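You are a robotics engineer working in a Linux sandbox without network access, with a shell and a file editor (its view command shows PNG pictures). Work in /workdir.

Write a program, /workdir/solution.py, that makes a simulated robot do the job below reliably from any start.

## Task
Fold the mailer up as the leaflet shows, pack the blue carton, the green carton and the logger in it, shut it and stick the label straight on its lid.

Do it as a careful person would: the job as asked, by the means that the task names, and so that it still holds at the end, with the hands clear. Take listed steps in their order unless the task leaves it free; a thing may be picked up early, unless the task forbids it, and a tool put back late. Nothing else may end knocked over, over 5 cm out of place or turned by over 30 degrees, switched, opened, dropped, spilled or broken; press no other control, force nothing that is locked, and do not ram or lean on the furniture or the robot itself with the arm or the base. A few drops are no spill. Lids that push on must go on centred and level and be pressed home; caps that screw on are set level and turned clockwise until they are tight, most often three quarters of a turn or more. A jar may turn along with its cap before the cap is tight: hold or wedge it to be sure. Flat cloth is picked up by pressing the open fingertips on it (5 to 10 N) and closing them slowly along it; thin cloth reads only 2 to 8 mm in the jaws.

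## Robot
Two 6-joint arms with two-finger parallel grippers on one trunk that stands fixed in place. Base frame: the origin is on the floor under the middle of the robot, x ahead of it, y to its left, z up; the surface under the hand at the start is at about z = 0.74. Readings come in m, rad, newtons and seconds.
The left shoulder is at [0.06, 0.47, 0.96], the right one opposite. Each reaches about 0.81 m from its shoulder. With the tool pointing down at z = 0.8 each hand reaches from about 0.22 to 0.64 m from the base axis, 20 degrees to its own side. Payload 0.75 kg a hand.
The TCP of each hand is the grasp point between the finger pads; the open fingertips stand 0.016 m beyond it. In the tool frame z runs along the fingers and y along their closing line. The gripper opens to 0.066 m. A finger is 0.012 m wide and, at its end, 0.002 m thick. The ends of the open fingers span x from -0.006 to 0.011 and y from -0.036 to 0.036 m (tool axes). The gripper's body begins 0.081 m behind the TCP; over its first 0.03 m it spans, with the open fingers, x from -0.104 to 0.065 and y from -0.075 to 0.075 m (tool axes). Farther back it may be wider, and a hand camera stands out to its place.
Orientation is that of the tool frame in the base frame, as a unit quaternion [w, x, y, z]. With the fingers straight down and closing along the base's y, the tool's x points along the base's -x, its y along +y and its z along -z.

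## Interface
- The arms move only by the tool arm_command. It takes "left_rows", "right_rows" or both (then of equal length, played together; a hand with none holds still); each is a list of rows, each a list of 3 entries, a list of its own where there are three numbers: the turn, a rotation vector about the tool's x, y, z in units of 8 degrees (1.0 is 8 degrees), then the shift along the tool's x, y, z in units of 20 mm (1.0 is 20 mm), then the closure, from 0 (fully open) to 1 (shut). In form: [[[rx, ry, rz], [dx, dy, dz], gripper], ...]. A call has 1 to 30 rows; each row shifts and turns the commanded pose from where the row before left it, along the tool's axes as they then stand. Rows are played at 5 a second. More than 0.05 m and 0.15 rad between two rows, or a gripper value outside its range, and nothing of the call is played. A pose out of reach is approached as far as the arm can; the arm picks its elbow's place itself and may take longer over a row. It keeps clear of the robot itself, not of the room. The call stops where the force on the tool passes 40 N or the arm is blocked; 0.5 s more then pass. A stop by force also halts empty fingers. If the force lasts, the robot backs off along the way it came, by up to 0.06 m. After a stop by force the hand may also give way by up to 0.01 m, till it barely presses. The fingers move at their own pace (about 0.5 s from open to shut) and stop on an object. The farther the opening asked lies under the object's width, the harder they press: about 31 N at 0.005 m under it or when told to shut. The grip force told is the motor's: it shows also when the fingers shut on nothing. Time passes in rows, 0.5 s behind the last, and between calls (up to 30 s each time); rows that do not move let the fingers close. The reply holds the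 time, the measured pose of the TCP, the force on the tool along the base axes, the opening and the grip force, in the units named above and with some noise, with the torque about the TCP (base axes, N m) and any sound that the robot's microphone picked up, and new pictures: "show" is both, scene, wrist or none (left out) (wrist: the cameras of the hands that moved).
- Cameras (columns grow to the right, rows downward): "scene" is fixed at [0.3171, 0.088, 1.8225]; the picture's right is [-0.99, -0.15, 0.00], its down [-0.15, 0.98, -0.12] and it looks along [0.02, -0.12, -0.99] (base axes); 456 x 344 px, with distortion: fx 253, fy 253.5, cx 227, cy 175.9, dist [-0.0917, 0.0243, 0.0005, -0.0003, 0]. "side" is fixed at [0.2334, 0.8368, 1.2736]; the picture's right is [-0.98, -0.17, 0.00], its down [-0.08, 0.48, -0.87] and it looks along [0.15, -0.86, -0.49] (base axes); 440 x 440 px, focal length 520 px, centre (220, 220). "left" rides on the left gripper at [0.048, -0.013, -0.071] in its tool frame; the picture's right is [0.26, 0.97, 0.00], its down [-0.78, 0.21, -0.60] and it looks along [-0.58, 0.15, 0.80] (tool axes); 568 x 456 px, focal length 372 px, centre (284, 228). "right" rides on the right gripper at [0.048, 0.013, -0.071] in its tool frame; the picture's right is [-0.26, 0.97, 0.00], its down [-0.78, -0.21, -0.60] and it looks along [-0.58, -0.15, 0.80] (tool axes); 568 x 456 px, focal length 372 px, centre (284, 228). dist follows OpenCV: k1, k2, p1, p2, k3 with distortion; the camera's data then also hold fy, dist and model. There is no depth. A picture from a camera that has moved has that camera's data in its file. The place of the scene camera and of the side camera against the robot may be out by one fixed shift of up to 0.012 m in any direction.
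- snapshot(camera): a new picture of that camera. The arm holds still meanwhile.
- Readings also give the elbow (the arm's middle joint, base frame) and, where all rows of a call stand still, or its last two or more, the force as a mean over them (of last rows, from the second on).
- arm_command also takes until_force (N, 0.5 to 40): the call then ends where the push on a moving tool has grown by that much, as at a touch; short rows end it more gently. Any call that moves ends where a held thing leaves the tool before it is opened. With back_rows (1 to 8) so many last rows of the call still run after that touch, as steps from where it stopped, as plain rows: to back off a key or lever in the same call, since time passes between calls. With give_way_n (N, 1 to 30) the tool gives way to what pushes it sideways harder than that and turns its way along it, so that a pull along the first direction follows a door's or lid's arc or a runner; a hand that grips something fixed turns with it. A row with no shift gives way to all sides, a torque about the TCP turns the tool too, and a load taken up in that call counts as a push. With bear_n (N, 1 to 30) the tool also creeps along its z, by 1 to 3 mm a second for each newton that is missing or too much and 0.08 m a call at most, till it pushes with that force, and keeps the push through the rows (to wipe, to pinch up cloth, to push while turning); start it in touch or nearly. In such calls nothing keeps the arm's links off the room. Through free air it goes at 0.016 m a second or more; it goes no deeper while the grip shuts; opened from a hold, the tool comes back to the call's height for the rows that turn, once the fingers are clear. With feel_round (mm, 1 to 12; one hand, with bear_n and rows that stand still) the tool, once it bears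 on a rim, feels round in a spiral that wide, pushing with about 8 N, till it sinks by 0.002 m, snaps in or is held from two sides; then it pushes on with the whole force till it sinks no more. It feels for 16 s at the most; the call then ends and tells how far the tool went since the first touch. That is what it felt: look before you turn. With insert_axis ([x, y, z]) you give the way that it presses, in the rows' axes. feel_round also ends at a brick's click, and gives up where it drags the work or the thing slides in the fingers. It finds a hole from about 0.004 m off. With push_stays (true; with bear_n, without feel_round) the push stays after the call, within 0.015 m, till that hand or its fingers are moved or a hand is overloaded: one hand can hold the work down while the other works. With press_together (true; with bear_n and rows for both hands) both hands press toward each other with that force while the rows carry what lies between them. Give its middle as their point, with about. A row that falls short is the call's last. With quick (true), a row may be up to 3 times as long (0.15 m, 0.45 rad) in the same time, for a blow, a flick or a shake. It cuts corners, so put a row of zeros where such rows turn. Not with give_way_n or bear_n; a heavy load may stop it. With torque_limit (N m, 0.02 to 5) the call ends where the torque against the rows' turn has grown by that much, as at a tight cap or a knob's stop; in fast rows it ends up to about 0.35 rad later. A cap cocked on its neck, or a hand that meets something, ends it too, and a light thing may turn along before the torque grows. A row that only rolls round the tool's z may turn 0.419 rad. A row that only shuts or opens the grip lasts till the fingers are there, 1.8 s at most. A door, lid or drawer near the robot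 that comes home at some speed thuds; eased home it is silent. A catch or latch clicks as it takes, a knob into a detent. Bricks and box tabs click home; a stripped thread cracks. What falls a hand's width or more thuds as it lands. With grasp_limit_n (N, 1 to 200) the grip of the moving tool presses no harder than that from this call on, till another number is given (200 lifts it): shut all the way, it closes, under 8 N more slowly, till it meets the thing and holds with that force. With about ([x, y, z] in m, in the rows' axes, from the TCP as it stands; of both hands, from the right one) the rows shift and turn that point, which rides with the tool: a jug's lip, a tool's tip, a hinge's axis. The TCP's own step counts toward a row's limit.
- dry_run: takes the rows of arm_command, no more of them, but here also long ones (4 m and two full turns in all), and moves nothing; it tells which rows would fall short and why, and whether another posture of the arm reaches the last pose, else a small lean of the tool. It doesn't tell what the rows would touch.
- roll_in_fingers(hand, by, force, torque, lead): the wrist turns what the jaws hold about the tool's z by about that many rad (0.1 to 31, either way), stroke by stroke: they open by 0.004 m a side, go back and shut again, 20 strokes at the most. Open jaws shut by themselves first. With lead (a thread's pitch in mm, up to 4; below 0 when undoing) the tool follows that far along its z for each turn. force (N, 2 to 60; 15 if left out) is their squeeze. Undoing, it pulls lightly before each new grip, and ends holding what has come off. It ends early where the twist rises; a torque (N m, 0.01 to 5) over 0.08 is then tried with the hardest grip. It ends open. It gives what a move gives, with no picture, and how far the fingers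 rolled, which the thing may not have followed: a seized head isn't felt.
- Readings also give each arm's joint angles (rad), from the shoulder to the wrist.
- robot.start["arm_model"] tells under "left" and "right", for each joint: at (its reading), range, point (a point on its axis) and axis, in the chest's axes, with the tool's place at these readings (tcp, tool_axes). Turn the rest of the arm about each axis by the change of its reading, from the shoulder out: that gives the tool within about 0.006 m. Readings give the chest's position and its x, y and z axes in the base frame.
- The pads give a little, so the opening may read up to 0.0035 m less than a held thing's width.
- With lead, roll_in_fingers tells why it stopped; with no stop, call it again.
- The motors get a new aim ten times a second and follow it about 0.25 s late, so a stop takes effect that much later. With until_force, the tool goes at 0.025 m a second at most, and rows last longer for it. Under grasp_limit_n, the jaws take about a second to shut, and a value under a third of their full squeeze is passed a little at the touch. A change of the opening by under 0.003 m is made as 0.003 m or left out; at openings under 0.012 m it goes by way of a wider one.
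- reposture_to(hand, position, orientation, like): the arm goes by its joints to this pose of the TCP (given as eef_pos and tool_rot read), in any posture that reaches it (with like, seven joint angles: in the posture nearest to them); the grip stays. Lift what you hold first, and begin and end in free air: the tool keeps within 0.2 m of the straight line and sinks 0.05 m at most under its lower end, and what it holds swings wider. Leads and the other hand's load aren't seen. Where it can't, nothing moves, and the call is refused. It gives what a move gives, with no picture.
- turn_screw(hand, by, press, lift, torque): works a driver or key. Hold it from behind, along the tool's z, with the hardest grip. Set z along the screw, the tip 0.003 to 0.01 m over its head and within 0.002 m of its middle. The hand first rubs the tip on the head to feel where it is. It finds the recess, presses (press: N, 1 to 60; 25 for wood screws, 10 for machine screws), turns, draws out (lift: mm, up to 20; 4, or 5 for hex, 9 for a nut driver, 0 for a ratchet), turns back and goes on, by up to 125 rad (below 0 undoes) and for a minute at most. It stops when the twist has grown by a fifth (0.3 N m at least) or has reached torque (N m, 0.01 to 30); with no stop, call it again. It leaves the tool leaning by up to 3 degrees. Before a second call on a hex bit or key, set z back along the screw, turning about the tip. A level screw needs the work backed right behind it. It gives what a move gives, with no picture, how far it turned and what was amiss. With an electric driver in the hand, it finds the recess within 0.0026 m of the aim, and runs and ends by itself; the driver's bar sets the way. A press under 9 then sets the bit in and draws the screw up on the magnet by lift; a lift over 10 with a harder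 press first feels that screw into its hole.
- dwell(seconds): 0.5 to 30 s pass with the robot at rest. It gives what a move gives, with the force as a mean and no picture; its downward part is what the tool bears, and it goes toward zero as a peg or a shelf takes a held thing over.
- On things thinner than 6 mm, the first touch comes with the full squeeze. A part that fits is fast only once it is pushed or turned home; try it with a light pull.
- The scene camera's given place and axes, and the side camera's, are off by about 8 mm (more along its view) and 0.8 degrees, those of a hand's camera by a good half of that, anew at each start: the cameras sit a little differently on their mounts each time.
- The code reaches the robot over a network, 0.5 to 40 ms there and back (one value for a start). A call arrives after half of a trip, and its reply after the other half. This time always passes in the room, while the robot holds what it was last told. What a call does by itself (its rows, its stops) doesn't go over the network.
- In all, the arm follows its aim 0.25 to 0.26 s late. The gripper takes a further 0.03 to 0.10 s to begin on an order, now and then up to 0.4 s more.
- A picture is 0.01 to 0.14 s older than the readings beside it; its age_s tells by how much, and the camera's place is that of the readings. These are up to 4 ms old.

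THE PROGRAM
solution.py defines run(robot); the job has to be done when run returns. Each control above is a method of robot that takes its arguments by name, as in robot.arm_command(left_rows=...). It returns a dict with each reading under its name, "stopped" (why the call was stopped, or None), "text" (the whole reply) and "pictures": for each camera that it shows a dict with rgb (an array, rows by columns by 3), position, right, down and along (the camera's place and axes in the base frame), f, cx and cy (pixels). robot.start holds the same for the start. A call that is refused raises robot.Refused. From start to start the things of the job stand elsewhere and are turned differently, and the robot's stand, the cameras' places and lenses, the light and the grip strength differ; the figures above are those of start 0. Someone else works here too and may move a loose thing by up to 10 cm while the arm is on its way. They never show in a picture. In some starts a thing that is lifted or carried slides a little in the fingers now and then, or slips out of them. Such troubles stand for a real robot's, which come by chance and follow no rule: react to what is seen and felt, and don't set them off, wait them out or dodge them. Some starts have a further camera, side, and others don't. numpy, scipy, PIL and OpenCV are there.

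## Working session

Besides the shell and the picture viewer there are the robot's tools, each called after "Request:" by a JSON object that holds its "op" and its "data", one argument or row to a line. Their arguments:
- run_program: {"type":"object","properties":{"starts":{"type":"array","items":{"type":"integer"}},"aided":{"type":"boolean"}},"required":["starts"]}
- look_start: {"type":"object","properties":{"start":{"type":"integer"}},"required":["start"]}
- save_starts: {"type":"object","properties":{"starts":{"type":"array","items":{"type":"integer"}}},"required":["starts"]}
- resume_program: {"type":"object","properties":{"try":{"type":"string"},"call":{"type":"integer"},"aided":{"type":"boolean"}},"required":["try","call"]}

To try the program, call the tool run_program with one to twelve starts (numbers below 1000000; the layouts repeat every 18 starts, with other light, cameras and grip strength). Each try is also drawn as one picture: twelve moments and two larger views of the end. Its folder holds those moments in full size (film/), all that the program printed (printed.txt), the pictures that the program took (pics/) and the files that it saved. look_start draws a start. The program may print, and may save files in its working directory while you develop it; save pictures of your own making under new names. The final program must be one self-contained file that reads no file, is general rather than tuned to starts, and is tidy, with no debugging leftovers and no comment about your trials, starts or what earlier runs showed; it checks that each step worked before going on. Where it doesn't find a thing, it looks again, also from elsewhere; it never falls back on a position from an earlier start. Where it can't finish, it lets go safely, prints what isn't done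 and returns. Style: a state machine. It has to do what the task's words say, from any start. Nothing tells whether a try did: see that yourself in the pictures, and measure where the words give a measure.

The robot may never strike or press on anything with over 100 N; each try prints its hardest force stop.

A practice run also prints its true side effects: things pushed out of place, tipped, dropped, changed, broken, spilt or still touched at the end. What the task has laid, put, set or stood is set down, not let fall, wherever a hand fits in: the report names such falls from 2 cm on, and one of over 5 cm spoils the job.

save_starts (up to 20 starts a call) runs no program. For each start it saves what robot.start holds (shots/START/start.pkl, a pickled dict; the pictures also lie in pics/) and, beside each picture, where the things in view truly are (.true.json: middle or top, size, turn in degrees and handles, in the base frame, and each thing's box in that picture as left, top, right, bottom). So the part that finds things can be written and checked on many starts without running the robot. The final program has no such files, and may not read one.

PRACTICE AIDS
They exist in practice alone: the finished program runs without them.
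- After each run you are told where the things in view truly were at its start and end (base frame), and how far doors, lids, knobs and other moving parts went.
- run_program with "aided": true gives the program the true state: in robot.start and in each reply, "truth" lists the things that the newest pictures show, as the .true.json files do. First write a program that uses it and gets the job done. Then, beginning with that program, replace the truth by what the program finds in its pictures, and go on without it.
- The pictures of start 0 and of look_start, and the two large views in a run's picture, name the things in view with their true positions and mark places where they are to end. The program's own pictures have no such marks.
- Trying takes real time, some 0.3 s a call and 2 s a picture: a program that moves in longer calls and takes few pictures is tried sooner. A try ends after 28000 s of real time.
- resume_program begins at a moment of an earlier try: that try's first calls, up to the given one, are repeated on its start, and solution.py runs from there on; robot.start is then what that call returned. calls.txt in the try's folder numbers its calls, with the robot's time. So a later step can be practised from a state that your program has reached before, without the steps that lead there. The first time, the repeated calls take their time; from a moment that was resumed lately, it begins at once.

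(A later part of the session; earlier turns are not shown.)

```bash
cd /workdir; cat dev/p5_job.py
```

```text
# ---------------------------------------------------------------- handling

class Hands(Body):
    """Moves in the mailer's frame, one hand holding it down; they can be rehearsed to choose its place."""

    def __init__(self, robot):
        super().__init__(robot)
        self.place = self.room = self.holder = self.rehearsed = None
        self.attempt = 0
        self.loads = {}     # for a hand that carries something, the pose in which it took it
        self.angles = {name: 0.0 for name in BLANK if name != 'floor'}

    def rolled(self, hand):
        return rolled(self.angles, hand)

    def rehearse(self, act):
        self.rehearsed = []
        act()
        poses, self.rehearsed, self.holder = self.rehearsed, None, None
        return poses

    def drive(self, ways, **options):
        if not self.move(ways, **options):
            raise Setback('a move was stopped')

    def go(self, hand, way, counter=0.7, **options):
        """Take a hand through poses in the mailer's frame, while the holding hand pushes back."""
        if self.rehearsed is not None:
            self.rehearsed += [(hand, pose) for pose in way]
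            return
        ways = {hand: way}
        if self.holder and self.holder[0] != hand:
            other, held = self.holder
            if any(pose.push[:2].any() for pose in way) or self.arms[other].push[:2].any():
                ways[other] = [held._replace(push=held.push - counter * pose.push * [1, 1, 0]) for pose in way]
        self.drive({name: [placed(pose, self.place) for pose in poses] for name, poses in ways.items()}, **options)

    def work(self, hand, way, step=0.006, **options):
        self.go(hand, way, touching=True, step=step, **options)

    def fly(self, goals):
        """Over everything on the table to poses in the base frame."""
        height = max(0.92, TABLE + folded(self.angles)[:, 2].max() + 0.05)
        for _ in range(2):
            if self.travel({hand: goal._replace(opening=0.0) if hand in self.loads else goal for hand, goal in goals.items()}, height):
                return
            self.back_off()
        raise Setback('the way is blocked')

    def hover(self, goals):
        """To poses over the mailer, and a last look at it from there."""
        def arrive():
            self.fly({hand: placed(goals[hand], self.place) if hand in goals else aside(hand) for hand in HANDS})

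        if self.rehearsed is not None:
            self.rehearsed += goals.items()
            return
        arrive()
        if not self.confirm(goals):
            before = self.place
            self.inspect()
            if apart(before, self.place) > 0.012:
                raise Setback('the mailer has moved')
            arrive()

    def hold(self, hand, pose, force=16):
        self.go(hand, [shifted(pose, 0, 0, 11)])
        pressing = pose._replace(push=pose.push - force * Z)
        self.work(hand, [shifted(pose, 0, 0, 0), pressing], step=0.004)
        self.keep(hand, pressing)

    def keep(self, hand, pressing):
        self.holder = (hand, pressing)
        self.arms[hand].planted = self.rehearsed is None

    def release(self):
        (hand, held), self.holder = self.holder, None
        self.arms[hand].planted = False
        clear = shifted(held, 0, 0, 12)
        self.work(hand, [shifted(held, 0, 0, 0), clear, clear._replace(p=clear.p - 0.07 * clear.R[:, 2])], step=0.025)

    def wait(self, seconds=6):
        """A bent crease takes its set within a few seconds."""
        if self.rehearsed is None:
            self.take(self.robot.dwell(seconds=seconds))

    def fingertip(self, hand, finger=0):
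        """Where a fingertip is, in the terms of reach_to."""
        arm = self.arms[hand]
        p, R = arm.pose()
        tip = p + R @ mm(2.3, SIDE[hand] * finger * (arm.width * 500 + 1), TIP * 1000)
        return 1000 * (tip - origin(self.place)) @ rot(Z, self.place[2]) * [1, SIDE[hand], 1]

    def feel(self, hand, finger):
        return 0 if self.rehearsed is not None else self.fingertip(hand, finger)[2]

    def gauge(self, hand, low, high, trouble):
        """The opening in millimetres, which must lie within the bounds."""
        width = (low + high) / 2 if self.rehearsed is not None else self.arms[hand].width * 1000
        if not low <= width <= high:
            raise Setback(trouble)
        return width

    def back_off(self):
        """Ease off, open empty jaws a little and draw both hands back along their fingers."""
        self.holder = None
        self.loads = {hand: pose for hand, pose in self.loads.items() if self.arms[hand].width > pose.opening - 0.008}
        ways = {}
        for hand, arm in self.arms.items():
            arm.planted = False
            p, R = arm.pose()
            eased = Pose(p, R, 0.0 if hand in self.loads else min(OPEN, arm.width + 0.012))
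            clear = eased._replace(p=arm.raised(p - 0.04 * R[:, 2], R, p[2] + 0.07)) if p[2] < 0.95 else eased
            ways[hand] = [eased] * 3 + [clear]
        self.move(ways, touching=True, step=0.015, grasp_limit_n=200)

    def bring(self, acts, later=None):
        """Choose one of the acts, and move the mailer to where that is within reach and clear of the other things."""
        for _ in range(4):
            k, goal = self.room.choose([self.rehearse(act) for act in acts], self.place, self.angles,
                                       self.rehearse(later) if later else ())
            if goal is self.place or self.loads:
                break
            (self.drag if self.angles['front'] > 55 and self.angles['lid'] < 60 else self.slide)(goal)
            self.inspect()
        return acts[k]

    def easiest(self, choices, goal):
        """Of several sets of poses, the one that fits best both here and at the goal."""
        return min(choices, key=lambda poses: self.room.cost(list(poses.items()), [self.place, goal]).max())

    def slide(self, goal):
        """Press on the flat blank, or on the shut mailer's side walls, with both hands and slide it."""
        shut = self.angles['lid'] >= 60
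        spots = [(0, 91, 59)] if shut else [(u, v, 3.3) for u in (50, 80, 20, 110, 150) for v in (80, 100, 120) if u < 110 or v < 120]
        poses = self.easiest([{hand: reach_to(hand, spot, (22, 5, 0)) for hand in HANDS} for spot in spots], goal)
        self.hover({hand: shifted(pose, 0, 0, 80) for hand, pose in poses.items()})
        start, force = self.place, 9

        def at(hand, t, height=0, push=NO_PUSH):
            return placed(shifted(poses[hand], 0, 0, height), start + (goal - start) * t)._replace(push=push)

        self.drive({hand: [at(hand, 0, 11)] for hand in HANDS})
        self.drive({hand: [at(hand, 0), at(hand, 0, 0, -force * Z)] for hand in HANDS}, step=0.004, touching=True)
        ways = {hand: at(hand, 1).p - at(hand, 0).p for hand in HANDS}
        pulls = {hand: 0.3 * force * unit(way) for hand, way in ways.items()}
        for t in [*np.linspace(0, 1, 2 + int(max(map(np.linalg.norm, ways.values())) / 0.012))[1:], 1]:
            self.drive({hand: [at(hand, t, 0, pulls[hand] - force * Z)] for hand in HANDS}, step=0.005, touching=True)
            for hand, arm in self.arms.items():
                pull = (pulls[hand] + 0.5 * arm.burden()) * [1, 1, 0]
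                pulls[hand] = pull * min(1, 0.7 * force / np.linalg.norm(pull))
        self.place = goal
        self.drive({hand: [at(hand, 1, 0, -force * Z), at(hand, 1), at(hand, 1, 70)] for hand in HANDS}, touching=True)

    def drag(self, goal):
        """Pinch the front wall and lead the mailer by it."""
        c, s = cos_sin(self.angles['front'])
        low = 39 if all(map(self.rolled, HANDS)) else 33

        def grip(hand, out=0, opening=30, lift=0):
            at = (-54 - (low + out) * c, 45, 1.4 + (low + out) * s + lift)
            return reach_to(hand, at, (8, (90 - self.angles['front']) / 2, 90), opening)

        hand, = self.easiest([{hand: grip(hand)} for hand in HANDS], goal)
        self.hover({hand: grip(hand, 55)})
        self.go(hand, [grip(hand)], step=0.012)
        self.work(hand, [grip(hand, 0, 0)], rest=3)
        self.gauge(hand, 0.7, 6, 'the front wall is not between the fingers')
        self.drive({hand: [placed(grip(hand, 0, 0, 1.5), self.place + (goal - self.place) * t) for t in np.linspace(0, 1, 5)]},
                   step=0.01, rest=2)
        self.place = goal
        self.work(hand, [grip(hand, 0, 0), grip(hand)], rest=2)
        self.go(hand, [grip(hand, 60)])


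def aside(hand):
    """Drawn back over the robot's own stand, out of the scene camera's way."""
    return placed(reach_to(hand, (145, 235, 250), (0, 0, 80), 66), (0, 0, 0))


def lid_point(lid, along, tuck=0, beyond=0, off=0):
    """(u, z) of a point on the lid, or beyond its far crease on the tuck flap, and off its outer face."""
    c, s = cos_sin(lid)
    point = np.array([54 - along * s, 56.3 + along * c])
    c, s = cos_sin(lid + tuck)
    return point + beyond * np.array([-s, c]) + off * np.array([c, s])


class Folding(Hands):
    """The acts that fold the mailer."""

    def pry(self, edge, outward, top, force, hand):
        """Plant one finger on the card, close the other on its edge and tip the hand, so that the panel stays raised."""
        spin, finger = (0, -1) if outward[1] else (90, -outward[0])
        at = (*(np.array(edge) - 61 * np.array(outward)), 2.5)

        def pose(lean, width=66, order=66, press=18, lift=0):
            return reach_to(hand, np.add(at, lift * Z), (lean * outward[1], -lean * outward[0], spin), width, finger,
                            (0, 0, -press))._replace(opening=order / 1000)

        self.hover({hand: pose(0, press=0, lift=75)})
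        self.go(hand, [pose(5.5, press=0, lift=14)])
        self.work(hand, [pose(5.5, press=press, lift=3.7) for press in (0, 12)], step=0.004)
        table = self.feel(hand, -finger)
        self.work(hand, [pose(5.5, press=0, lift=6), pose(0, press=0, lift=4), pose(0, press=0), pose(0, press=12)], step=0.004)
        skim = np.degrees(np.clip(self.feel(hand, finger) - table, 2, 3.4) / 68) - 0.3     # the free fingertip just clears the table
        level = skim - 0.3
        self.work(hand, [pose(level)], rest=1)
        level += np.clip(skim - np.degrees((self.feel(hand, finger) - self.feel(hand, -finger)) / 68), -0.5, 0.5)
        self.work(hand, [pose(level), pose(level, 63, 60), pose(level, 60.5, 52)], rest=4, grasp_limit_n=force)
        width = self.gauge(hand, 55, 65, 'the finger missed the edge')
        way = [pose(level - t, width - 7 * (1 - cos_sin(t)[0]), 46) for t in (1, 2, 3, 4, 7, top / 2, top)]
        self.work(hand, way, turn=0.04, rest=15)
        eased = way[-1]._replace(push=way[-1].push / 2)
        opened = eased._replace(opening=OPEN)
        self.work(hand, [eased, opened], rest=1)
        self.work(hand, [shifted(opened, 0, 0, 0), shifted(opened, 0, 0, 70)], step=0.025, grasp_limit_n=200)

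    def raise_front(self, hand):
        """Sweep the pried front wall up and past upright with a finger's pad."""
        other, start = OTHER[hand], np.clip(self.angles['front'], 12, 70)
        holder = reach_to(other, (20, 58, 3), (0, 0, 0), 66)

        def pad(u, z, push=(0, 0, 0)):
            return reach_to(hand, (u, 70, z), (25, 7, 90), 66, -1, push)

        def on_edge(angle):
            c, s = cos_sin(angle)
            return pad(-51 - 54.8 * c, 7 + 54.8 * max(0, s - 0.34) * (0.9 if angle < 50 else 0.8), (5, 0, 2 * (angle > 25)))

        def on_face(angle):
            c, s = cos_sin(angle)
            return pad(-54 - 40 * c - 1.4 * s, 1.4 + 40 * s - 1.4 * c + 3 * (angle > 100), (3 * s, 0, 3 * c))

        self.hover({hand: pad(-118, 90), other: shifted(holder, 0, 0, 100)})
        self.hold(other, holder)
        self.go(hand, [pad(-118, 40), pad(-116, 7)])
        self.work(hand, [shifted(on_edge(start), 0, 0, 0)] + [on_edge(a) for a in (start, 32, 42, 55) if a >= start], step=0.004)
        self.work(hand, [on_face(a) for a in (70, 80, 90, 100, 110, 118, 125, 131, 137)])
        self.wait()
        self.go(hand, [pad(-54, 45), pad(-78, 45), pad(-82, 100)])
        self.release()

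    def raise_back(self, hand):
        """Carry the lid over by the side edge of its tuck flap; the back wall goes with it."""
        other, start = OTHER[hand], self.angles['back']

        def edge(angle, out=0, push=0):
            radius, v, lean, swing = (np.interp(angle, (0, 8, 25, 60, 90, 120, 142), row) for row in (
                (186, 186, 184, 182, 176, 170, 165), (74, 66, 54, 52, 52, 52, 52),
                (42, 50, 62, 62, 58, 45, 35), (0, 0, 0, -8, -15, -18, -20)))
            c, s = cos_sin(angle)
            return reach_to(hand, (54 + radius * c, v + out, 1.4 + radius * s), (lean, 0, 0, swing), 66, 1, (0, -push, 0))

        def sweep(*angles):
            self.work(hand, [edge(a, push=np.interp(a, (8, 30), (2, 0))) for a in angles], step=0.015)

        def under(v, z, push=(0, 0, 0)):
            return reach_to(hand, (240, v, z), (42, 0, 0), 66, 1, push)

        beside = reach_to(other, (-10, 185, 3), (10, 0, -90), 66)
        if start < 25:
            floor = reach_to(other, (-5, 30, 3), (15, 0, -90), 30)
            self.hover({hand: under(92, 90), other: shifted(floor, 0, 0, 110)})
            self.hold(other, floor)
            self.go(hand, [under(92, 10)])
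            self.work(hand, [under(90, 2), under(90, 1, (0, 0, -3))], step=0.002)
            z = np.clip(self.feel(hand, 1), -1.5, 4) + 1
            self.work(hand, [under(90, z), under(74, z), under(74, z, (0, -2, 0))], step=0.004)
            sweep(4, 8, 16, 25, 36, 48, 60, 70, 78)
            self.wait(4)
            sweep(66, 54, 42, 30)
            self.release()
            self.go(other, [shifted(floor, 0, 20 * SIDE[other], 110), shifted(beside, 0, 0, 110)])
        else:
            self.hover({hand: shifted(edge(start - 12, 110), 0, 0, 40), other: shifted(beside, 0, 0, 110)})
            self.go(hand, [edge(start - 12, 70), edge(start - 12)])
        self.hold(other, beside)
        sweep(*(a for a in (40, 50, 60, 70, 80, 90, 100, 110, 120, 130, 141) if a > start - 12))
        self.wait()
        sweep(130, 118, 106, 94, 82, 70, 64)
        self.go(hand, [shifted(edge(64, 138), 0, 0, 20)])
        self.release()

    def fold_ear(self, wall, hand):
        """Push an ear round past its place with a fingertip."""
        back = wall == 'back'
        sign, other = (1 if back else -1), OTHER[hand]
        c, s = cos_sin(self.angles[wall])
        inward, hinge = np.array([-sign * s, 0, c]), np.array([sign * (54 + 24 * c), 92.4, 1.4 + 24 * s])

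        def finger(angle, out=0, up=0):
            c, s = cos_sin(angle)
            at = hinge + np.interp(angle, (0, 90, 150), (41, 38, 34)) * (c * Y + s * inward) + \
                np.interp(angle, (0, 90), (2, 6)) * (s * Y - c * inward) + [0, out, up]
            if not back:
                return reach_to(hand, at, (10, np.interp(angle, (0, 60), (-6, 0)), 90), 0, 1)
            tilt = (np.interp(angle, (25, 60, 90), (30, 16, 12)), np.interp(angle, (0, 30, 60, 100), (0, 4, 12, 17)), 90)
            return reach_to(hand, at, tilt, np.interp(angle, (40, 90), (66, 30)), 1)

        first, peak = (-22, 136) if back else (-50, 132)
        holder = reach_to(other, (-7, 112, 3), (0, 19, 0), 66)
        self.hover({other: shifted(holder, 0, 0, 110), hand: finger(first, 45 if back else 10, 90)})
        self.hold(other, holder)
        self.go(hand, [finger(first, 45, 15), finger(first, 20)] if back else [finger(first, 10)])
        peak += 5 * self.attempt
        self.work(hand, [finger(a) for a in (*range(first, 30, 13), *range(30, peak - 3, 8), peak)], step=0.012)
        self.wait()
        self.work(hand, [finger(a) for a in (120, 105, 90, 75, 58)], step=0.012)
        self.go(hand, [finger(58, 30, 45), finger(58, 35, 80)])
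        self.release()

    def raise_side(self, hand):
        """Slip a finger under the pried side flap and lift it."""
        other = OTHER[hand]

        def under(v, z, push=0):
            return reach_to(hand, (-6, v, z), (32, 0, 0), 66, 1, (0, -push, 0))

        def lift(angle):
            c, s = cos_sin(angle)
            radius = np.interp(angle, (0, 20, 60, 90), (107, 106, 98, 95))
            inward, upward = np.interp(angle, (20, 50), (2, 0)), np.interp(angle, (0, 10), (0, 1.4))
            return reach_to(hand, (-6, 95.8 + radius * c + 1.4 * s, radius * s),
                            (np.interp(angle, (20, 70), (32, 22)), np.interp(angle, (20, 70), (0, 10)), 0),
                            np.interp(angle, (50, 90), (66, 35)), 1, (0, -inward * c - upward * s, upward * c - inward * s))

        holder = reach_to(other, (-10, 45, 3), (0, 3, -90), 40)
        self.hover({other: shifted(holder, 0, 0, 110), hand: under(218, 90)})
        self.hold(other, holder)
        self.go(hand, [under(218, 12)])
        self.work(hand, [under(218, 4), under(204, 4, 1)], step=0.003)
        self.work(hand, [lift(a) for a in (4, 8, 14, 20, 30, 40, 50, 60, 70, 80, 90, 96)])
        self.wait(5)
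        self.go(hand, [reach_to(hand, (-6, v, z), (22, 10, 0), 35, 1)
                       for v, z in ((130, 88), (170, 70), (190, 75), (235, 85), (235, 140))], step=0.012)
        self.release()

    def hold_ears(self, hand, goals):
        """Hover with one hand over a side's ears, then press on their upper edges till the end walls are nearly upright."""
        def on_ears(angles, force, v, lift=0):
            tips = []
            for sign, angle, along in zip((-1, 1), angles, (44, 35)):
                c, s = cos_sin(angle)
                height = 37 + (49.6 - along) * 0.596
                tips.append(np.array([sign * (54 + height * c - along * s), 1.4 + height * s + along * c]))
            (u, z), span = (tips[0] + tips[1]) / 2, tips[1] - tips[0]
            return reach_to(hand, (u, v, z + lift), (20, 0, -90, np.degrees(np.arctan2(span[1], span[0]))),
                            np.linalg.norm(span) - 2, 0, (0, -0.15 * force, -force))

        start, upright = np.array([self.angles['front'], self.angles['back']]), np.array([90, 91.5])
        self.hover({hand: on_ears(start, 0, 99, 70), **goals})
        self.go(hand, [on_ears(start, 0, 99, 8)])
        self.work(hand, [on_ears(start + (upright - start) * share, force, v) for share, force, v in (
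            (0, 3, 99), (0, 4, 86), (0.1, 10, 86), (0.4, 15, 86), (0.8, 18, 86), (1, 18, 86))], step=0.003, rest=1)
        eased = on_ears(upright - 3.5, 18, 86)
        self.work(hand, [eased], step=0.02, rest=1)
        self.keep(hand, eased)

    def hold_wall(self, hand, goals):
        """Hover with one hand over its finished side wall, then hold the mailer down there."""
        holder = reach_to(hand, (-20, 94, 60), (38, 0, 90), 40)
        self.hover({hand: shifted(holder, 0, 16 * SIDE[hand], 72), **goals})
        self.hold(hand, holder, 18)

    def roll_side(self, hand):
        """Stand a side wall up, roll its inner wall over the ears and pinch the two together."""
        other = OTHER[hand]

        def outside(v, z, push=0):
            return reach_to(hand, (-16, v, z), (30, 10, 0), 52, -1, (0, -push, 0))

        def over(angle):
            c, s = cos_sin(angle)
            radius = np.interp(angle, (0, 90, 120, 160), (38, 38, 40, 43))
            v = np.interp(angle, (20, 100), (95.8, 89.2)) - radius * s + 2.4 * c
            z = np.interp(angle, (20, 100), (62, 56)) + radius * c + 2.4 * s
            lean = np.interp(angle, (70, 90, 120, 150, 160), (30, 25, 10, -4, -10))
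            backing = np.interp(angle, (60, 85), (103, 98)) + max(0, -np.tan(np.radians(lean))) * (57 - z)
            opening = np.clip((backing - v) / cos_sin(lean)[0] - 2, 0, 66) if angle > 55 else 52
            push = (0, -3 * max(c, 0) - np.interp(angle, (60, 90, 130), (0, 1.5, 0)), -3 * s - np.interp(angle, (120, 150), (0, 2)))
            return reach_to(hand, (np.interp(angle, (90, 150), (-16, -9)), v, z),
                            (lean, np.interp(angle, (0, 60, 90, 120), (10, 13, 17, 24)), 0), opening, -1, push)

        def pinch(lean, width, force=0):
            c, s = cos_sin(lean)
            return reach_to(hand, (-9, 98.2 - 44 * s, 57 - 44 * c), (lean, 24, 0), width, 1, (0, 0, -force))._replace(opening=0.0)

        def behind(v, z, lean, push=0):
            return reach_to(hand, (-16, v, z), (lean, 17, 0), 66, 1, (0, -push, 0))

        hooked = self.angles[hand + ' top'] + self.angles[hand + ' inner']
        hold, self.clicks = self.hold_wall if self.rolled(other) else self.hold_ears, 0
        if hooked < 50:
            hold(other, {hand: outside(190, 120)})
            self.go(hand, [outside(190, 100), outside(185, 62)])
            self.work(hand, [outside(150, 90), outside(125, 94, 2)], step=0.008)
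        else:
            hold(other, {hand: behind(165, 100, 40)})
            self.go(hand, [behind(165, 50, 40), behind(150, 30, 40)])
            self.work(hand, [behind(128, 35, 40, 2), behind(112, 42, 33, 3), behind(99, 45, 25, 3)])
        first = 0 if hooked < 50 else 80
        self.work(hand, [over(a) for a in (0, 15, 30, 45, *range(60, 161, 10)) if a >= first], counter=0.6)
        self.work(hand, [pinch(-10, 12)], rest=4, turn=0.04)
        self.work(hand, [pinch(-10, 9, 12), pinch(-14, 9, 16)], rest=2, turn=0.04)
        opened = pinch(-14, 9)._replace(opening=0.03)
        self.work(hand, [pinch(-14, 9), opened], rest=2)
        self.go(hand, [opened._replace(p=opened.p - 0.07 * opened.R[:, 2])])
        self.release()

    def lock_side(self, hand):
        """Press on a rolled wall's top till its tabs click into the floor."""
        def top(z, force=0):
            return reach_to(hand, (-12, 91, z), (10, 10, 90), 0, 0, (0, 0, -force))

        self.hover({hand: top(110)})
        self.go(hand, [top(67)])
        self.work(hand, [top(58), top(58, 22 + 2 * self.attempt)], step=0.003, rest=2)
        self.work(hand, [top(58), top(120)], step=0.025)

    def fold_wing(self, hand):
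        """Pinch a wing of the upright lid and turn it about its crease."""
        name = hand + ' wing'
        R, t = panel_poses({**self.angles, name: 0})['lid']
        hinge, axis = R @ BLANK[name][1] + t, R @ BLANK[name][2]
        lid = self.angles['back'] + self.angles['lid'] - 90

        def grip(angle, opening=0, up=0):
            u, z = lid_point(lid, 68 + up)
            return turned(reach_to(hand, (u, 113.4, z), (12, 0, 90, lid), opening), hinge, rot(axis, angle))

        start = np.clip(self.angles[name], 0, 90)
        self.hold_wall(OTHER[hand], {hand: grip(start, 40, 60)})
        self.go(hand, [grip(start, 40)], step=0.015)
        self.work(hand, [grip(start)], rest=3)
        self.gauge(hand, 0.7, 6, 'the wing is not between the fingers')
        self.work(hand, [grip(a) for a in np.linspace(start, 152 + 4 * self.attempt, 11)], step=0.025)
        self.wait()
        self.work(hand, [grip(a) for a in (130, 115, 100, 84)] + [grip(84, 25)], step=0.025, rest=2)
        self.go(hand, [grip(84, 25, 60)])
        self.release()

    def fold_tuck(self, hand):
        """Pinch the tuck flap and bend it over, while the lid leans back to make room for the hand."""
        def grip(lid, tuck, opening=0, beyond=22, push=0):
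            u, z = lid_point(lid, 105.4, tuck, beyond)
            return reach_to(hand, (u, 25, z), (18, 0, 90, lid + tuck), opening, 0, (push, 0, 0))

        lid, tuck = self.angles['back'] + self.angles['lid'] - 90, self.angles['tuck']
        self.hold_wall(OTHER[hand], {hand: grip(lid, tuck, 44, 80)})
        self.go(hand, [grip(lid, tuck, 44)], step=0.015)
        self.work(hand, [grip(lid, tuck)], rest=3)
        self.gauge(hand, 0.7, 6, 'the tuck flap is not between the fingers')
        self.work(hand, [grip(lid + (-33 - lid) * t ** 1.2, tuck + (96 - tuck) * t, push=min(4, 8 * t))
                         for t in np.linspace(0, 1, 7)[1:]], step=0.012)
        self.wait()
        self.work(hand, [grip(-25, 80), grip(-12, 54), grip(-12, 54, 25)], step=0.015, rest=2)
        self.go(hand, [grip(-12, 54, 25, 75)])
        self.release()

    def shut_lid(self, hand):
        """Lead the lid down with a finger on the tuck flap, squeeze the flap in behind the front wall, and press the lid home."""
        def astride(lid, tuck, on_tuck=0, on_lid=0, squeeze=True, off=0):
            near, far = lid_point(lid, 105.4, tuck, 33, 1.4 + off), lid_point(lid, 80, off=1.4)
            span = far - near
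            push = -on_tuck * np.array(cos_sin(lid + tuck)) - on_lid * np.array(cos_sin(lid))
            swing, opening = (np.degrees(np.arctan2(span[1], span[0])), np.linalg.norm(span) - 2) if squeeze else (0, 55)
            return reach_to(hand, (near[0], 25, near[1]), (10, 0, 90, swing), opening, -1, (push[0], 0, push[1]))

        def on_lid(lid, swing, force, off=0):
            (u, z), (c, s) = lid_point(lid, 80, off=1.4 + off), cos_sin(lid)
            return reach_to(hand, (u, 25, z), (10, 0, 90, swing), 50, 1, (-force * c, 0, -force * s))

        lid, tuck = self.angles['back'] + self.angles['lid'] - 90, np.clip(self.angles['tuck'], 45, 80)
        self.hold_wall(OTHER[hand], {hand: astride(lid, tuck, squeeze=False, off=35)})
        self.go(hand, [astride(lid, tuck, squeeze=False, off=8)])
        self.work(hand, [astride(lid + (52 - lid) * t, tuck + (max(tuck, 66) - tuck) * t, 3, squeeze=False)
                         for t in np.linspace(0.2, 1, 5)], step=0.007)
        self.work(hand, [astride(*row) for row in ((52, 72, 4), (52, 80, 5), (52, 90, 5, 1), (53, 102, 6, 2), (55, 114, 6, 3),
                                                   (59, 114, 6, 3), (63, 113, 6, 3), (68, 110, 6, 3))], step=0.005, rest=2)
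        self.work(hand, [on_lid(*row) for row in ((68, 38, 3), (68, 10, 3), (75, 5, 4), (83, 0, 4), (90, 0, 5), (91, 0, 8))], step=0.005)
        self.wait()
        self.work(hand, [on_lid(90, 0, 0), on_lid(90, 0, 0, 80)], step=0.02)
        self.release()
```

```bash
cd /workdir; cat dev/p6_run.py dev/p7_main.py
```

```text
# ---------------------------------------------------------------- packing and labelling

BERTHS = {'blue carton': 1, 'green carton': -1, 'logger': 0}     # left, right and between them
LABEL_AT = (1.3, -20, 57)
STIFF, BITE = 30, 14     # the label's end that stays straight, and how much of it the pads take
STATIONS = ((0.38, 0.35), (0.3, 0.46), (0.5, 0.42), (0.48, 0.18), (0.3, 0.18))     # where a hand's camera searches its side


def relative(thing, to):
    return Thing((thing.p - to.p) @ to.R, to.R.T @ thing.R)


def absolute(thing, to):
    return Thing(to.p + to.R @ thing.p, to.R @ thing.R)


def carrying(held, p, R, opening=0.0):
    """The hand's pose that brings a held thing to a position, in millimetres, and an orientation."""
    R = R @ held.R.T
    return Pose(mm(*p) - R @ held.p, R, opening / 1000)


def item_grip(size):
    """Where an item sits in the hand that takes it by its long sides, leaning back."""
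    depth = 9 if size[2] < 19 else 11 if size[2] < 25 else 13
    return relative(Thing(np.zeros(3), np.eye(3)), reach_to('left', (0, 0, size[2] / 2 - depth), (0, 15, 180)))


def pinch_label(label, pitch, turn, opening, back=0, up=0, ahead=0):
    """The hand astride the label's free end, its pads pitched down; as it closes, the lower pad rises and bends the end up."""
    pads = rot(Y, pitch)
    R = frame(pads @ rot(Z, turn) @ X, -pads @ Z)
    gap = max(opening - 2, 0)
    below = np.clip((pads @ [BITE, 0, gap])[2], 0, 7)
    c, s = cos_sin(max(0, pitch - np.degrees(np.arctan2(gap, BITE))))
    tip = mm(STIFF * (1 - c) - LABEL[0] / 2 + ahead, 0, STIFF * s - below + up) + pads @ mm(BITE, 0, 0)
    return Pose(label.p + label.R @ (tip - R @ mm(2.3, opening / 2, TIP * 1000 + back)), label.R @ R, opening / 1000)


class Packing(Folding):
    """The acts that fill and label the mailer."""

    def __init__(self, robot):
        super().__init__(robot)
        self.things, self.sizes, self.label_at = {}, dict(ITEMS, label=LABEL), None

    def aim_camera(self, hand, target, distance, tilt):
        arm = self.arms[hand]
        R = reach_to(hand, (0, 0, 0), tilt).R
        p = target - R @ (arm.mount[0] @ unit([0, -0.2, 1]) * distance + arm.mount[1])
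        return Pose(arm.raised(p, R, 0.86), R, OPEN)

    def watch(self, hand, at, distance):
        """A pose in the mailer's frame from which the hand's camera looks at a point from the side."""
        R = reach_to(hand, at, (28, -16, 92)).R
        mount = self.arms[hand].mount
        return Pose(mm(*at) - R @ (mount[0] @ unit([0, -0.25, 1]) * distance + mount[1]), R, OPEN)

    def spot(self, name, picture):
        """Note where the label or an item lies, if the picture shows it."""
        found = find_label(picture) if name == 'label' else find_item(picture, name)
        if found:
            self.things[name], self.sizes[name] = found
        return bool(found)

    def search(self, name, hand):
        """Look for a thing where it was last seen, then all over this hand's side of the table, then over the other."""
        stations = [(hand, self.things[name].p)] if name in self.things else []
        stations += [(side, np.array([x, SIDE[side] * y, TABLE + 0.04])) for side in (hand, OTHER[hand]) for x, y in STATIONS]
        for side, target in stations:
            self.fly({side: self.aim_camera(side, target, 0.33, (-5, 0, 65)), OTHER[side]: aside(OTHER[side])})
            if self.spot(name, self.look(side)):
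                return
        raise Trouble(f'the {name} is nowhere to be seen')

    def nudge(self, name, by):
        """Press on an item and slide it away from the robot's stand."""
        hand, item = 'left', self.things[name]
        tools = [rot(Y, 8) @ frame(-Z, way) for way in (Y, -Y)]
        R = min(tools, key=lambda R: self.arms[hand].strain(item.p, R))

        def top(ahead, lift, push=NO_PUSH):
            return Pose(item.p + ahead * X + mm(0, 0, self.sizes[name][2] / 2 + lift) - R @ mm(2.3, 0, TIP * 1000), R, 0.02, push)

        self.fly({hand: top(0, 70)})
        self.drive({hand: [top(0, 10)]}, step=0.012)
        self.drive({hand: [top(0, 0), top(0, 0, -7 * Z), top(by, 0, 3 * X - 7 * Z), top(by, 0), top(by, 70)]}, step=0.004, touching=True)
        self.things[name] = item._replace(p=item.p + by * X)

    def fetch(self, name):
        """Hover over an item till it is seen to lie where it was expected, then grip it and lift it."""
        hand = 'left'

        def grips(lift, opening):
            item = self.things[name]
            return [carrying(item_grip(self.sizes[name]), 1000 * item.p + lift * Z, item.R @ rot(Z, half), opening) for half in (0, 180)]

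        def cramped(pose):
            return 0.008 - self.room.gap(hand_points(pose.opening) @ pose.R.T + pose.p, False).min()

        def grip(lift, opening):
            return min(grips(lift, opening), key=lambda pose: np.linalg.norm(pose.R - chosen.R))

        for _ in range(6):
            chosen = min(grips(0, 60), key=lambda pose: max(0, self.arms[hand].strain(pose.p, pose.R)) + 20 * max(0, cramped(pose)))
            self.fly({hand: grip(85, 66), OTHER[hand]: aside(OTHER[hand])})
            if not self.spot(name, self.look(hand)):
                self.search(name, hand)
            elif np.linalg.norm(grip(0, 60).p - chosen.p) < 0.012 and np.linalg.norm(grip(0, 60).R - chosen.R) < 0.3:
                if cramped(grip(0, 60)) <= 0:
                    break
                self.nudge(name, cramped(grip(0, 60)) + 0.012)
        else:
            raise Setback(f'the {name} cannot be gripped where it lies')
        width = self.sizes[name][1]
        self.drive({hand: [grip(30, width + 18)]})
        self.drive({hand: [grip(0, width + 18)]}, step=0.006)
        self.drive({hand: [grip(0, 0)]}, touching=True, rest=3)
        self.gauge(hand, width - 5, width + 2, f'the {name} is not between the fingers')
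        self.loads[hand] = grip(0, width)
        self.drive({hand: [grip(30, 0)]}, step=0.01)

    def sight_held(self, hand, name, held, camera, shifts, turns):
        """Where a carried thing sits in the hand."""
        tool, near = Thing(*self.arms[hand].pose()), camera == hand
        size = np.subtract(self.sizes[name], 1.3 * near)     # from so near, rounded edges make it look smaller
        thing, share = fit_box([self.look(camera)], name, size, absolute(held, tool), shifts, turns, (70, 40) * near + (24, 14, 8, 5, 3))
        if share < 0.3:
            self.put_back()
            raise Setback(f'the {name} is not seen to sit in the fingers')
        return relative(thing, tool)

    def pack(self, name):
        """Carry an item over and lower it to the floor; by a side wall the hand leans in, to keep its finger off the wall."""
        hand, side = 'left', BERTHS[name]
        if self.rehearsed is None and hand not in self.loads:
            self.fetch(name)
        _, width, height = self.sizes[name]
        held, R = item_grip(self.sizes[name]), rot(X, 12 * side)

        def at(lift, opening=0, u=1):
            return carrying(held, np.array([u, 33 * side or -2.5, CARD * 1000 + lift]) + R @ [0, side * width / 2, height / 2], R, opening)

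        self.hover({hand: at(95, u=-20), 'right': self.watch('right', (0, -20, 40), 0.38)})
        self.go(hand, [at(72)], step=0.012)
        self.gauge(hand, width - 5, width + 2, f'the {name} has slipped out of the fingers')
        if self.rehearsed is None:
            held = self.sight_held(hand, name, held, hand, (10, 1, 4), (0.5, 6, 1))
        self.go(hand, [at(66), at(36)], step=0.008)
        for lift in (22, 10, 0):
            self.work(hand, [at(lift)], step=0.003, rest=1)
            if self.rehearsed is None and self.arms[hand].pose()[0][2] > self.arms[hand].aimed()[0][2] + 0.006:
                lift += 5
                break
        self.work(hand, [at(lift), at(lift, width + 6)], rest=3)
        if self.rehearsed is None:
            del self.loads[hand]
        self.go(hand, [at(lift + 25, width + 6)], step=0.008)
        self.go(hand, [at(60, width + 6, -4), at(105, width + 6, -22)])

    def label_grip(self):
        """The flattest pitch of the pads, and their turn, with which the hand gets at the label."""
        def cost(grip):
            poses = [pinch_label(self.things['label'], *grip, *row) for row in ((66, 30, 45), (66, 30), (66,), (34,), (22,), (0,))]
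            gap = min(self.room.gap(hand_points(pose.opening) @ pose.R.T + pose.p, False).min() for pose in poses)
            return max(0.4, (0.012 - gap) / 0.01, *(self.arms['right'].strain(pose.p, pose.R) for pose in poses)) + grip[0] / 50 + abs(grip[1]) / 150

        return min(((pitch, turn) for pitch in range(52, 73, 2) for turn in range(-30, 31, 5)), key=cost)

    def peel_label(self):
        """Pinch the label's free end and draw it off the feeder."""
        hand, ahead = 'right', (0, 2, -1, 3, 1)[self.attempt]

        def pinch(opening, back=0, up=0):
            return pinch_label(self.things['label'], *self.grip, opening, back, up, ahead)

        for _ in range(4):
            before, self.grip = self.things['label'], self.label_grip()
            self.fly({hand: pinch(66, 30, 45), OTHER[hand]: aside(OTHER[hand])})
            if not self.spot('label', self.look(hand)):
                self.search('label', hand)
            elif np.linalg.norm(self.things['label'].p - before.p) < 0.012:
                break
        else:
            raise Setback('the label is not seen from close by')
        self.drive({hand: [pinch(66, 30, 12)]}, step=0.012)
        self.spot('label', self.look(hand))
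        self.drive({hand: [pinch(66, 30), pinch(66)]}, step=0.006)
        self.drive({hand: [pinch(opening) for opening in (*range(62, 5, -4), 0)]}, touching=True, rest=4)
        if self.arms[hand].width > 0.004:
            self.drive({hand: [pinch(opening) for opening in (22, 34, 66)] + [pinch(66, 30), pinch(66, 30, 45)]}, step=0.008, touching=True)
            raise Setback("the label's end has not come flat between the pads")
        self.loads[hand] = pinch(0)
        self.drive({hand: [pinch(0, 0, up) for up in (10, 25, 50, 105)]}, step=0.006, touching=True)

    def stick_label(self):
        """Set the label's far edge on the lid, lay the rest down, and draw the finger out from under it."""
        hand, other, pitch = 'right', 'left', 48
        (u, v, z), half, limp = LABEL_AT, LABEL[0] / 2, LABEL[0] - STIFF
        tool = frame(rot(Y, pitch) @ X, -Z)
        hanging = tool.T @ rot(Y, pitch + 5)
        held = Thing(mm(2.3, 0, TIP * 1000 + STIFF - BITE - 6) + hanging @ mm(half - STIFF, 0, 0), hanging)

        def edge(lift, ahead=0, opening=0):
            slope = rot(Y, np.degrees(np.arcsin(-(tool @ held.R)[2, 0])))
            at = np.array([u + half + ahead, v, z + lift]) - half * slope @ X - opening / 2 * tool[:, 1]
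            return carrying(held, at, slope, opening)

        def laid(height, back=0, opening=0):
            c, s = cos_sin(pitch + 6)
            return edge(height - limp * s, limp * c - np.sqrt((limp - 0.6) ** 2 - height ** 2) - back, opening)

        def press(lift):
            return reach_to(other, (u + 28, v, z + 1 + lift), (42, -18, 60), 0)

        if self.rehearsed is None and hand not in self.loads:
            self.peel_label()
        self.hover({hand: edge(30), other: self.watch(other, (u + 20, v, z + 15), 0.27)})
        for lift in (12, 5):
            if self.rehearsed is None:
                held = self.sight_held(hand, 'label', held, other, (6, 3, 1.5), (1.5, 2, 3))
            self.go(hand, [edge(lift)], step=0.006)
        self.work(hand, [edge(0)] + [laid(height) for height in (42, 34, 25, 16, 8, 1)], step=0.002)
        if self.rehearsed is None:
            del self.loads[hand]
        self.go(other, [press(60)])
        self.hold(other, press(0), 8)
        self.work(hand, [laid(1, 0, 14)], rest=2)
        self.work(hand, [laid(0, 28, 14)], step=0.003)
        self.go(hand, [shifted(laid(0, 33, 14), 0, 0, 50)])
        self.release()

    def smooth_label(self, hand):
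        """Press the label down all over."""
        u, v, _ = self.label_at

        def dab(across, opening, lift, force=0):
            at = (u, SIDE[hand] * (v + across), LABEL_AT[2] + 1.5 + lift)
            return reach_to(hand, at, (22, 0, 90), opening, 0, (0, 0, -force))

        self.hover({hand: dab(0, 12, 60)})
        for across, opening in ((0, 12), (0, 64), (-19, 64), (-19, 12), (19, 12), (19, 64)):
            self.go(hand, [dab(across, opening, 8)], rest=1)
            self.work(hand, [dab(across, opening, *row) for row in ((0, 0), (0, 7), (0, 7), (0, 0), (8, 0))], step=0.004)
        self.go(hand, [dab(19, 64, 60)])
        self.smoothed = self.rehearsed is None

    def put_back(self):
        """Set whatever a hand carries down where it was taken."""
        for hand, pose in list(self.loads.items()):
            self.fly({hand: shifted(pose, 0, 0, 60)})
            self.drive({hand: [shifted(pose, 0, 0, 2)._replace(opening=0.0)]}, step=0.006, touching=True)
            opened = shifted(pose, 0, 0, 2)._replace(opening=pose.opening + 0.016)
            del self.loads[hand]
            self.drive({hand: [opened] * 3 + [shifted(opened, 0, 0, 70)]}, step=0.012, touching=True)


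# ---------------------------------------------------------------- the job

State = namedtuple('State', 'name acts done outcomes tries later', defaults=[[{}], 4, None])
SURVEY = ((60, 90, 0.30, (0, 0, 0)), (30, 110, 0.24, (10, -20, -35)), (70, 60, 0.30, (18, -8, 80)),
          (40, 60, 0.25, (45, -25, 0)), (20, 100, 0.24, (5, -20, 115)))


class Job(Packing):
    """The states of the job, and the looking that tells whether each is reached."""

    def __init__(self, robot):
        super().__init__(robot)
        self.pictures, self.smoothed = [], False

    def find_blank(self):
        """Look for the flat blank from above, with the hands drawn back, or else spread wide."""
        for goal in (aside, lambda hand: shifted(aside(hand), 100, 300 * SIDE[hand], 0)):
            self.fly({hand: goal(hand) for hand in HANDS})
            picture = self.look('scene')
            place, score = find_flat_blank(picture)
            if score > 0.5:
                return place, picture
        raise Setback('the flat mailer is not to be seen')

    def calibrate_on_blank(self):
        """Calibrate the arms and the cameras on pictures of the blank, and return these."""
        place, picture = self.find_blank()
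        pictures = [picture] + [self.look(name) for name in self.fixed if name != 'scene']
        for hand in HANDS:
            for u, v, distance, tilt in SURVEY:
                target = placed(reach_to(hand, (u, v, -16), (0, 0, 0)), place).p
                self.fly({hand: self.aim_camera(hand, target, distance + 0.02 * self.attempt, tilt)})
                pictures.append(self.look(hand))
            self.fly({hand: aside(hand)})
        if apart(place, self.find_blank()[0]) > 0.012:
            raise Setback('the mailer has moved')
        self.place = calibrate(self, pictures, place)
        self.pictures = pictures + [dict(prepare(self.robot.start['pictures'][name]), name=name) for name in self.fixed]
        for picture in self.pictures:
            picture['pose'] = self.fixed.get(picture['name']) or self.arms[picture['name']].camera(picture['q'])

    def survey(self):
        """Find the mailer, the items and the label, and map what stands on the table."""
        if self.place is None:
            self.calibrate_on_blank()
        for name in (*ITEMS, 'label'):
            self.search(name, 'right' if name == 'label' else 'left')
        self.room = Room(self.arms, find_taken(self.pictures, self.things['green carton']), self.things['label'])

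    def inspect(self, outcomes=({},)):
        """Measure the mailer's place and creases; where the pictures do not bear the result out, look again from elsewhere."""
        for distance, tilt in ((0.36, (11, 5, 65)), (0.44, (0, 0, 40)), (0.42, (5, -8, 100))):
            targets = {hand: reach_to(hand, (20, 70 if self.angles[hand + ' outer'] < 60 else 25, 20), (0, 0, 0)) for hand in HANDS}
            self.fly({hand: self.aim_camera(hand, placed(targets[hand], self.place).p, distance, tilt) for hand in HANDS})
            self.pictures = [self.look(name) for name in (*HANDS, 'scene')]
            place, angles, wrong = find_mailer(self.pictures, self.place, self.angles, outcomes)
            moved, self.place = apart(place, self.place), place
            if wrong < 0.2 and moved < 0.05:
                self.angles = angles
                return
        raise Trouble('the mailer does not look as it should')

    def confirm(self, hands):
        """Whether the mailer seems to lie where it was last seen."""
        pictures = [self.look(name) for name in (*hands, 'scene')[:2]]
        place, _, poses = fit_mailer(pictures, self.place, self.angles, [], (20, 12, 6, 3))
        return apart(place, self.place) < 0.006 and mismatch(pictures, poses, self.angles) < 0.3

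    def edge_height(self, name):
        R, t = panel_poses(self.angles)[name]
        return 1000 * (BLANK[name][3] @ R.T + t)[:, 2].max() - CARD * 500

    def packed(self, name):
        return not self.loads and shows_inside(self.pictures[:2], self.place, name)

    def labelled(self):
        """Whether the label lies on the lid, straight and within its edges."""
        mailer = Thing(origin(self.place), rot(Z, self.place[2]))
        label, share = fit_box(self.pictures[:2], 'label', LABEL, absolute(Thing(mm(*LABEL_AT), np.eye(3)), mailer), (10, 10, 1), (0, 0, 6))
        label = relative(label, mailer)
        self.label_at = 1000 * label.p
        return share > 0.45 and abs(label.R[1, 0]) < 0.14 and abs(label.p[0]) < 0.015

    def states(self):
        def bend(title, acts, name, least, expected):
            """The more often a crease has been worked, the less is asked of it."""
            outcomes = [{name: angle} for angle in (expected, *range(0, 118 if expected > 78 else 93, 6))]
            return State(title, acts, lambda: self.angles[name] >= least - 2 * self.attempt, outcomes)

        def pry(title, acts, name):
            return bend(title, acts, name, 0, 15)._replace(done=lambda: self.edge_height(name) >= (11 if name == 'front' else 7), tries=5)

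        def either(act, *arguments):
            return [partial(act, *arguments, hand) for hand in HANDS]

        def roll(hand, first):
            upright = {'front': 88, 'back': 86, hand + ' outer': 90, hand + ' top': 84, hand + ' inner': 96,
                       **{f'{side} {wall} ear': 104 if first and side != hand else 90 for side in HANDS for wall in ('front', 'back')}}
            sprung = [{hand + ' outer': a, hand + ' top': b, hand + ' inner': b} for a in range(30, 91, 10) for b in range(0, 76, 7)]
            return [State(f'roll the {hand} inner wall in', [partial(self.roll_side, hand)], partial(self.rolled, hand), [upright] + sprung),
                    State(f'lock the {hand} side wall', [partial(self.lock_side, hand)], lambda: self.clicks >= 2 or self.attempt > 2)]

        bent = [{'tuck': 52, 'lid': -10}] + [{'lid': a, 'tuck': b} for a in range(-24, 25, 8) for b in range(10, 91, 10)]
        shut = [{'lid': 90, 'tuck': 88, 'left wing': 89, 'right wing': 89}]
        shut += [{'lid': a, 'tuck': b} for a in range(-20, 76, 7) for b in (55, 70, 85)]
        return [
            State('survey the table', [self.survey], lambda: self.room is not None),
            *(pry(f'pry the {hand} side flap', [partial(self.pry, (0, 210.6), (0, 1), 36, 10, hand)], hand + ' inner') for hand in HANDS),
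            pry('pry the front wall', either(self.pry, (-108.8, 75), (-1, 0), 38, 10), 'front'),
            bend('raise the front wall', either(self.raise_front), 'front', 68, 76),
            pry('pry the tuck flap', either(self.pry, (263, 40), (1, 0), 32, 11), 'tuck'),
            bend('raise the back wall', either(self.raise_back), 'back', 68, 77),
            *(bend(f'fold the {hand} {wall} ear in', [partial(self.fold_ear, wall, hand)], f'{hand} {wall} ear', 70, 79)
              for hand in HANDS for wall in ('back', 'front')),
            *(bend(f'raise the {hand} side wall', [partial(self.raise_side, hand)], hand + ' outer', 28, 43) for hand in HANDS[::-1]),
            *roll('left', True), *roll('right', False),
            *(State(f'pack the {name}', [partial(self.pack, name)], partial(self.packed, name), tries=5) for name in ITEMS),
            *(bend(f'fold the {hand} wing in', [partial(self.fold_wing, hand)], hand + ' wing', 76, 85) for hand in HANDS),
            bend('bend the tuck flap', either(self.fold_tuck), 'tuck', 42, 52)._replace(outcomes=bent),
            State('shut the lid', either(self.shut_lid), lambda: self.angles['lid'] > 85, shut, later=self.stick_label),
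            State('stick the label on', [self.stick_label], self.labelled, tries=5),
            State('smooth the label', either(self.smooth_label), lambda: self.labelled() and self.smoothed, tries=2)]

    def achieve(self, state):
        """Act and look, till the state's goal is seen to hold."""
        self.attempt = 0
        while not state.done():
            if self.attempt == state.tries:
                raise Trouble(f'it did not work in {state.tries} attempts')
            outcomes = [{}, *state.outcomes]
            try:
                (self.bring(state.acts, state.later) if self.room else state.acts[0])()
                outcomes = state.outcomes
            except Setback as setback:
                print(f'{state.name}: {setback}')
                self.back_off()
            if self.room:
                self.inspect(outcomes)
            self.attempt += 1

    def work_through(self):
        """Go through the states in order; return the names of those that are not done."""
        states = self.states()
        for k, state in enumerate(states):
            try:
                self.achieve(state)
            except (Trouble, Setback) as trouble:
                print(f'could not {state.name}: {trouble}')
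                return [state.name for state in states[k:]]
        return []

    def finish(self):
        """Let go of everything and draw the hands back."""
        for step in (self.back_off, self.put_back, lambda: self.fly({hand: aside(hand) for hand in HANDS})):
            try:
                step()
            except Setback as trouble:
                print(f'while drawing back: {trouble}')


def run(robot):
    job = Job(robot)
    undone = job.work_through()
    job.finish()
    print('not done: ' + '; '.join(undone) if undone else 'the mailer is folded, packed, shut and labelled')
```

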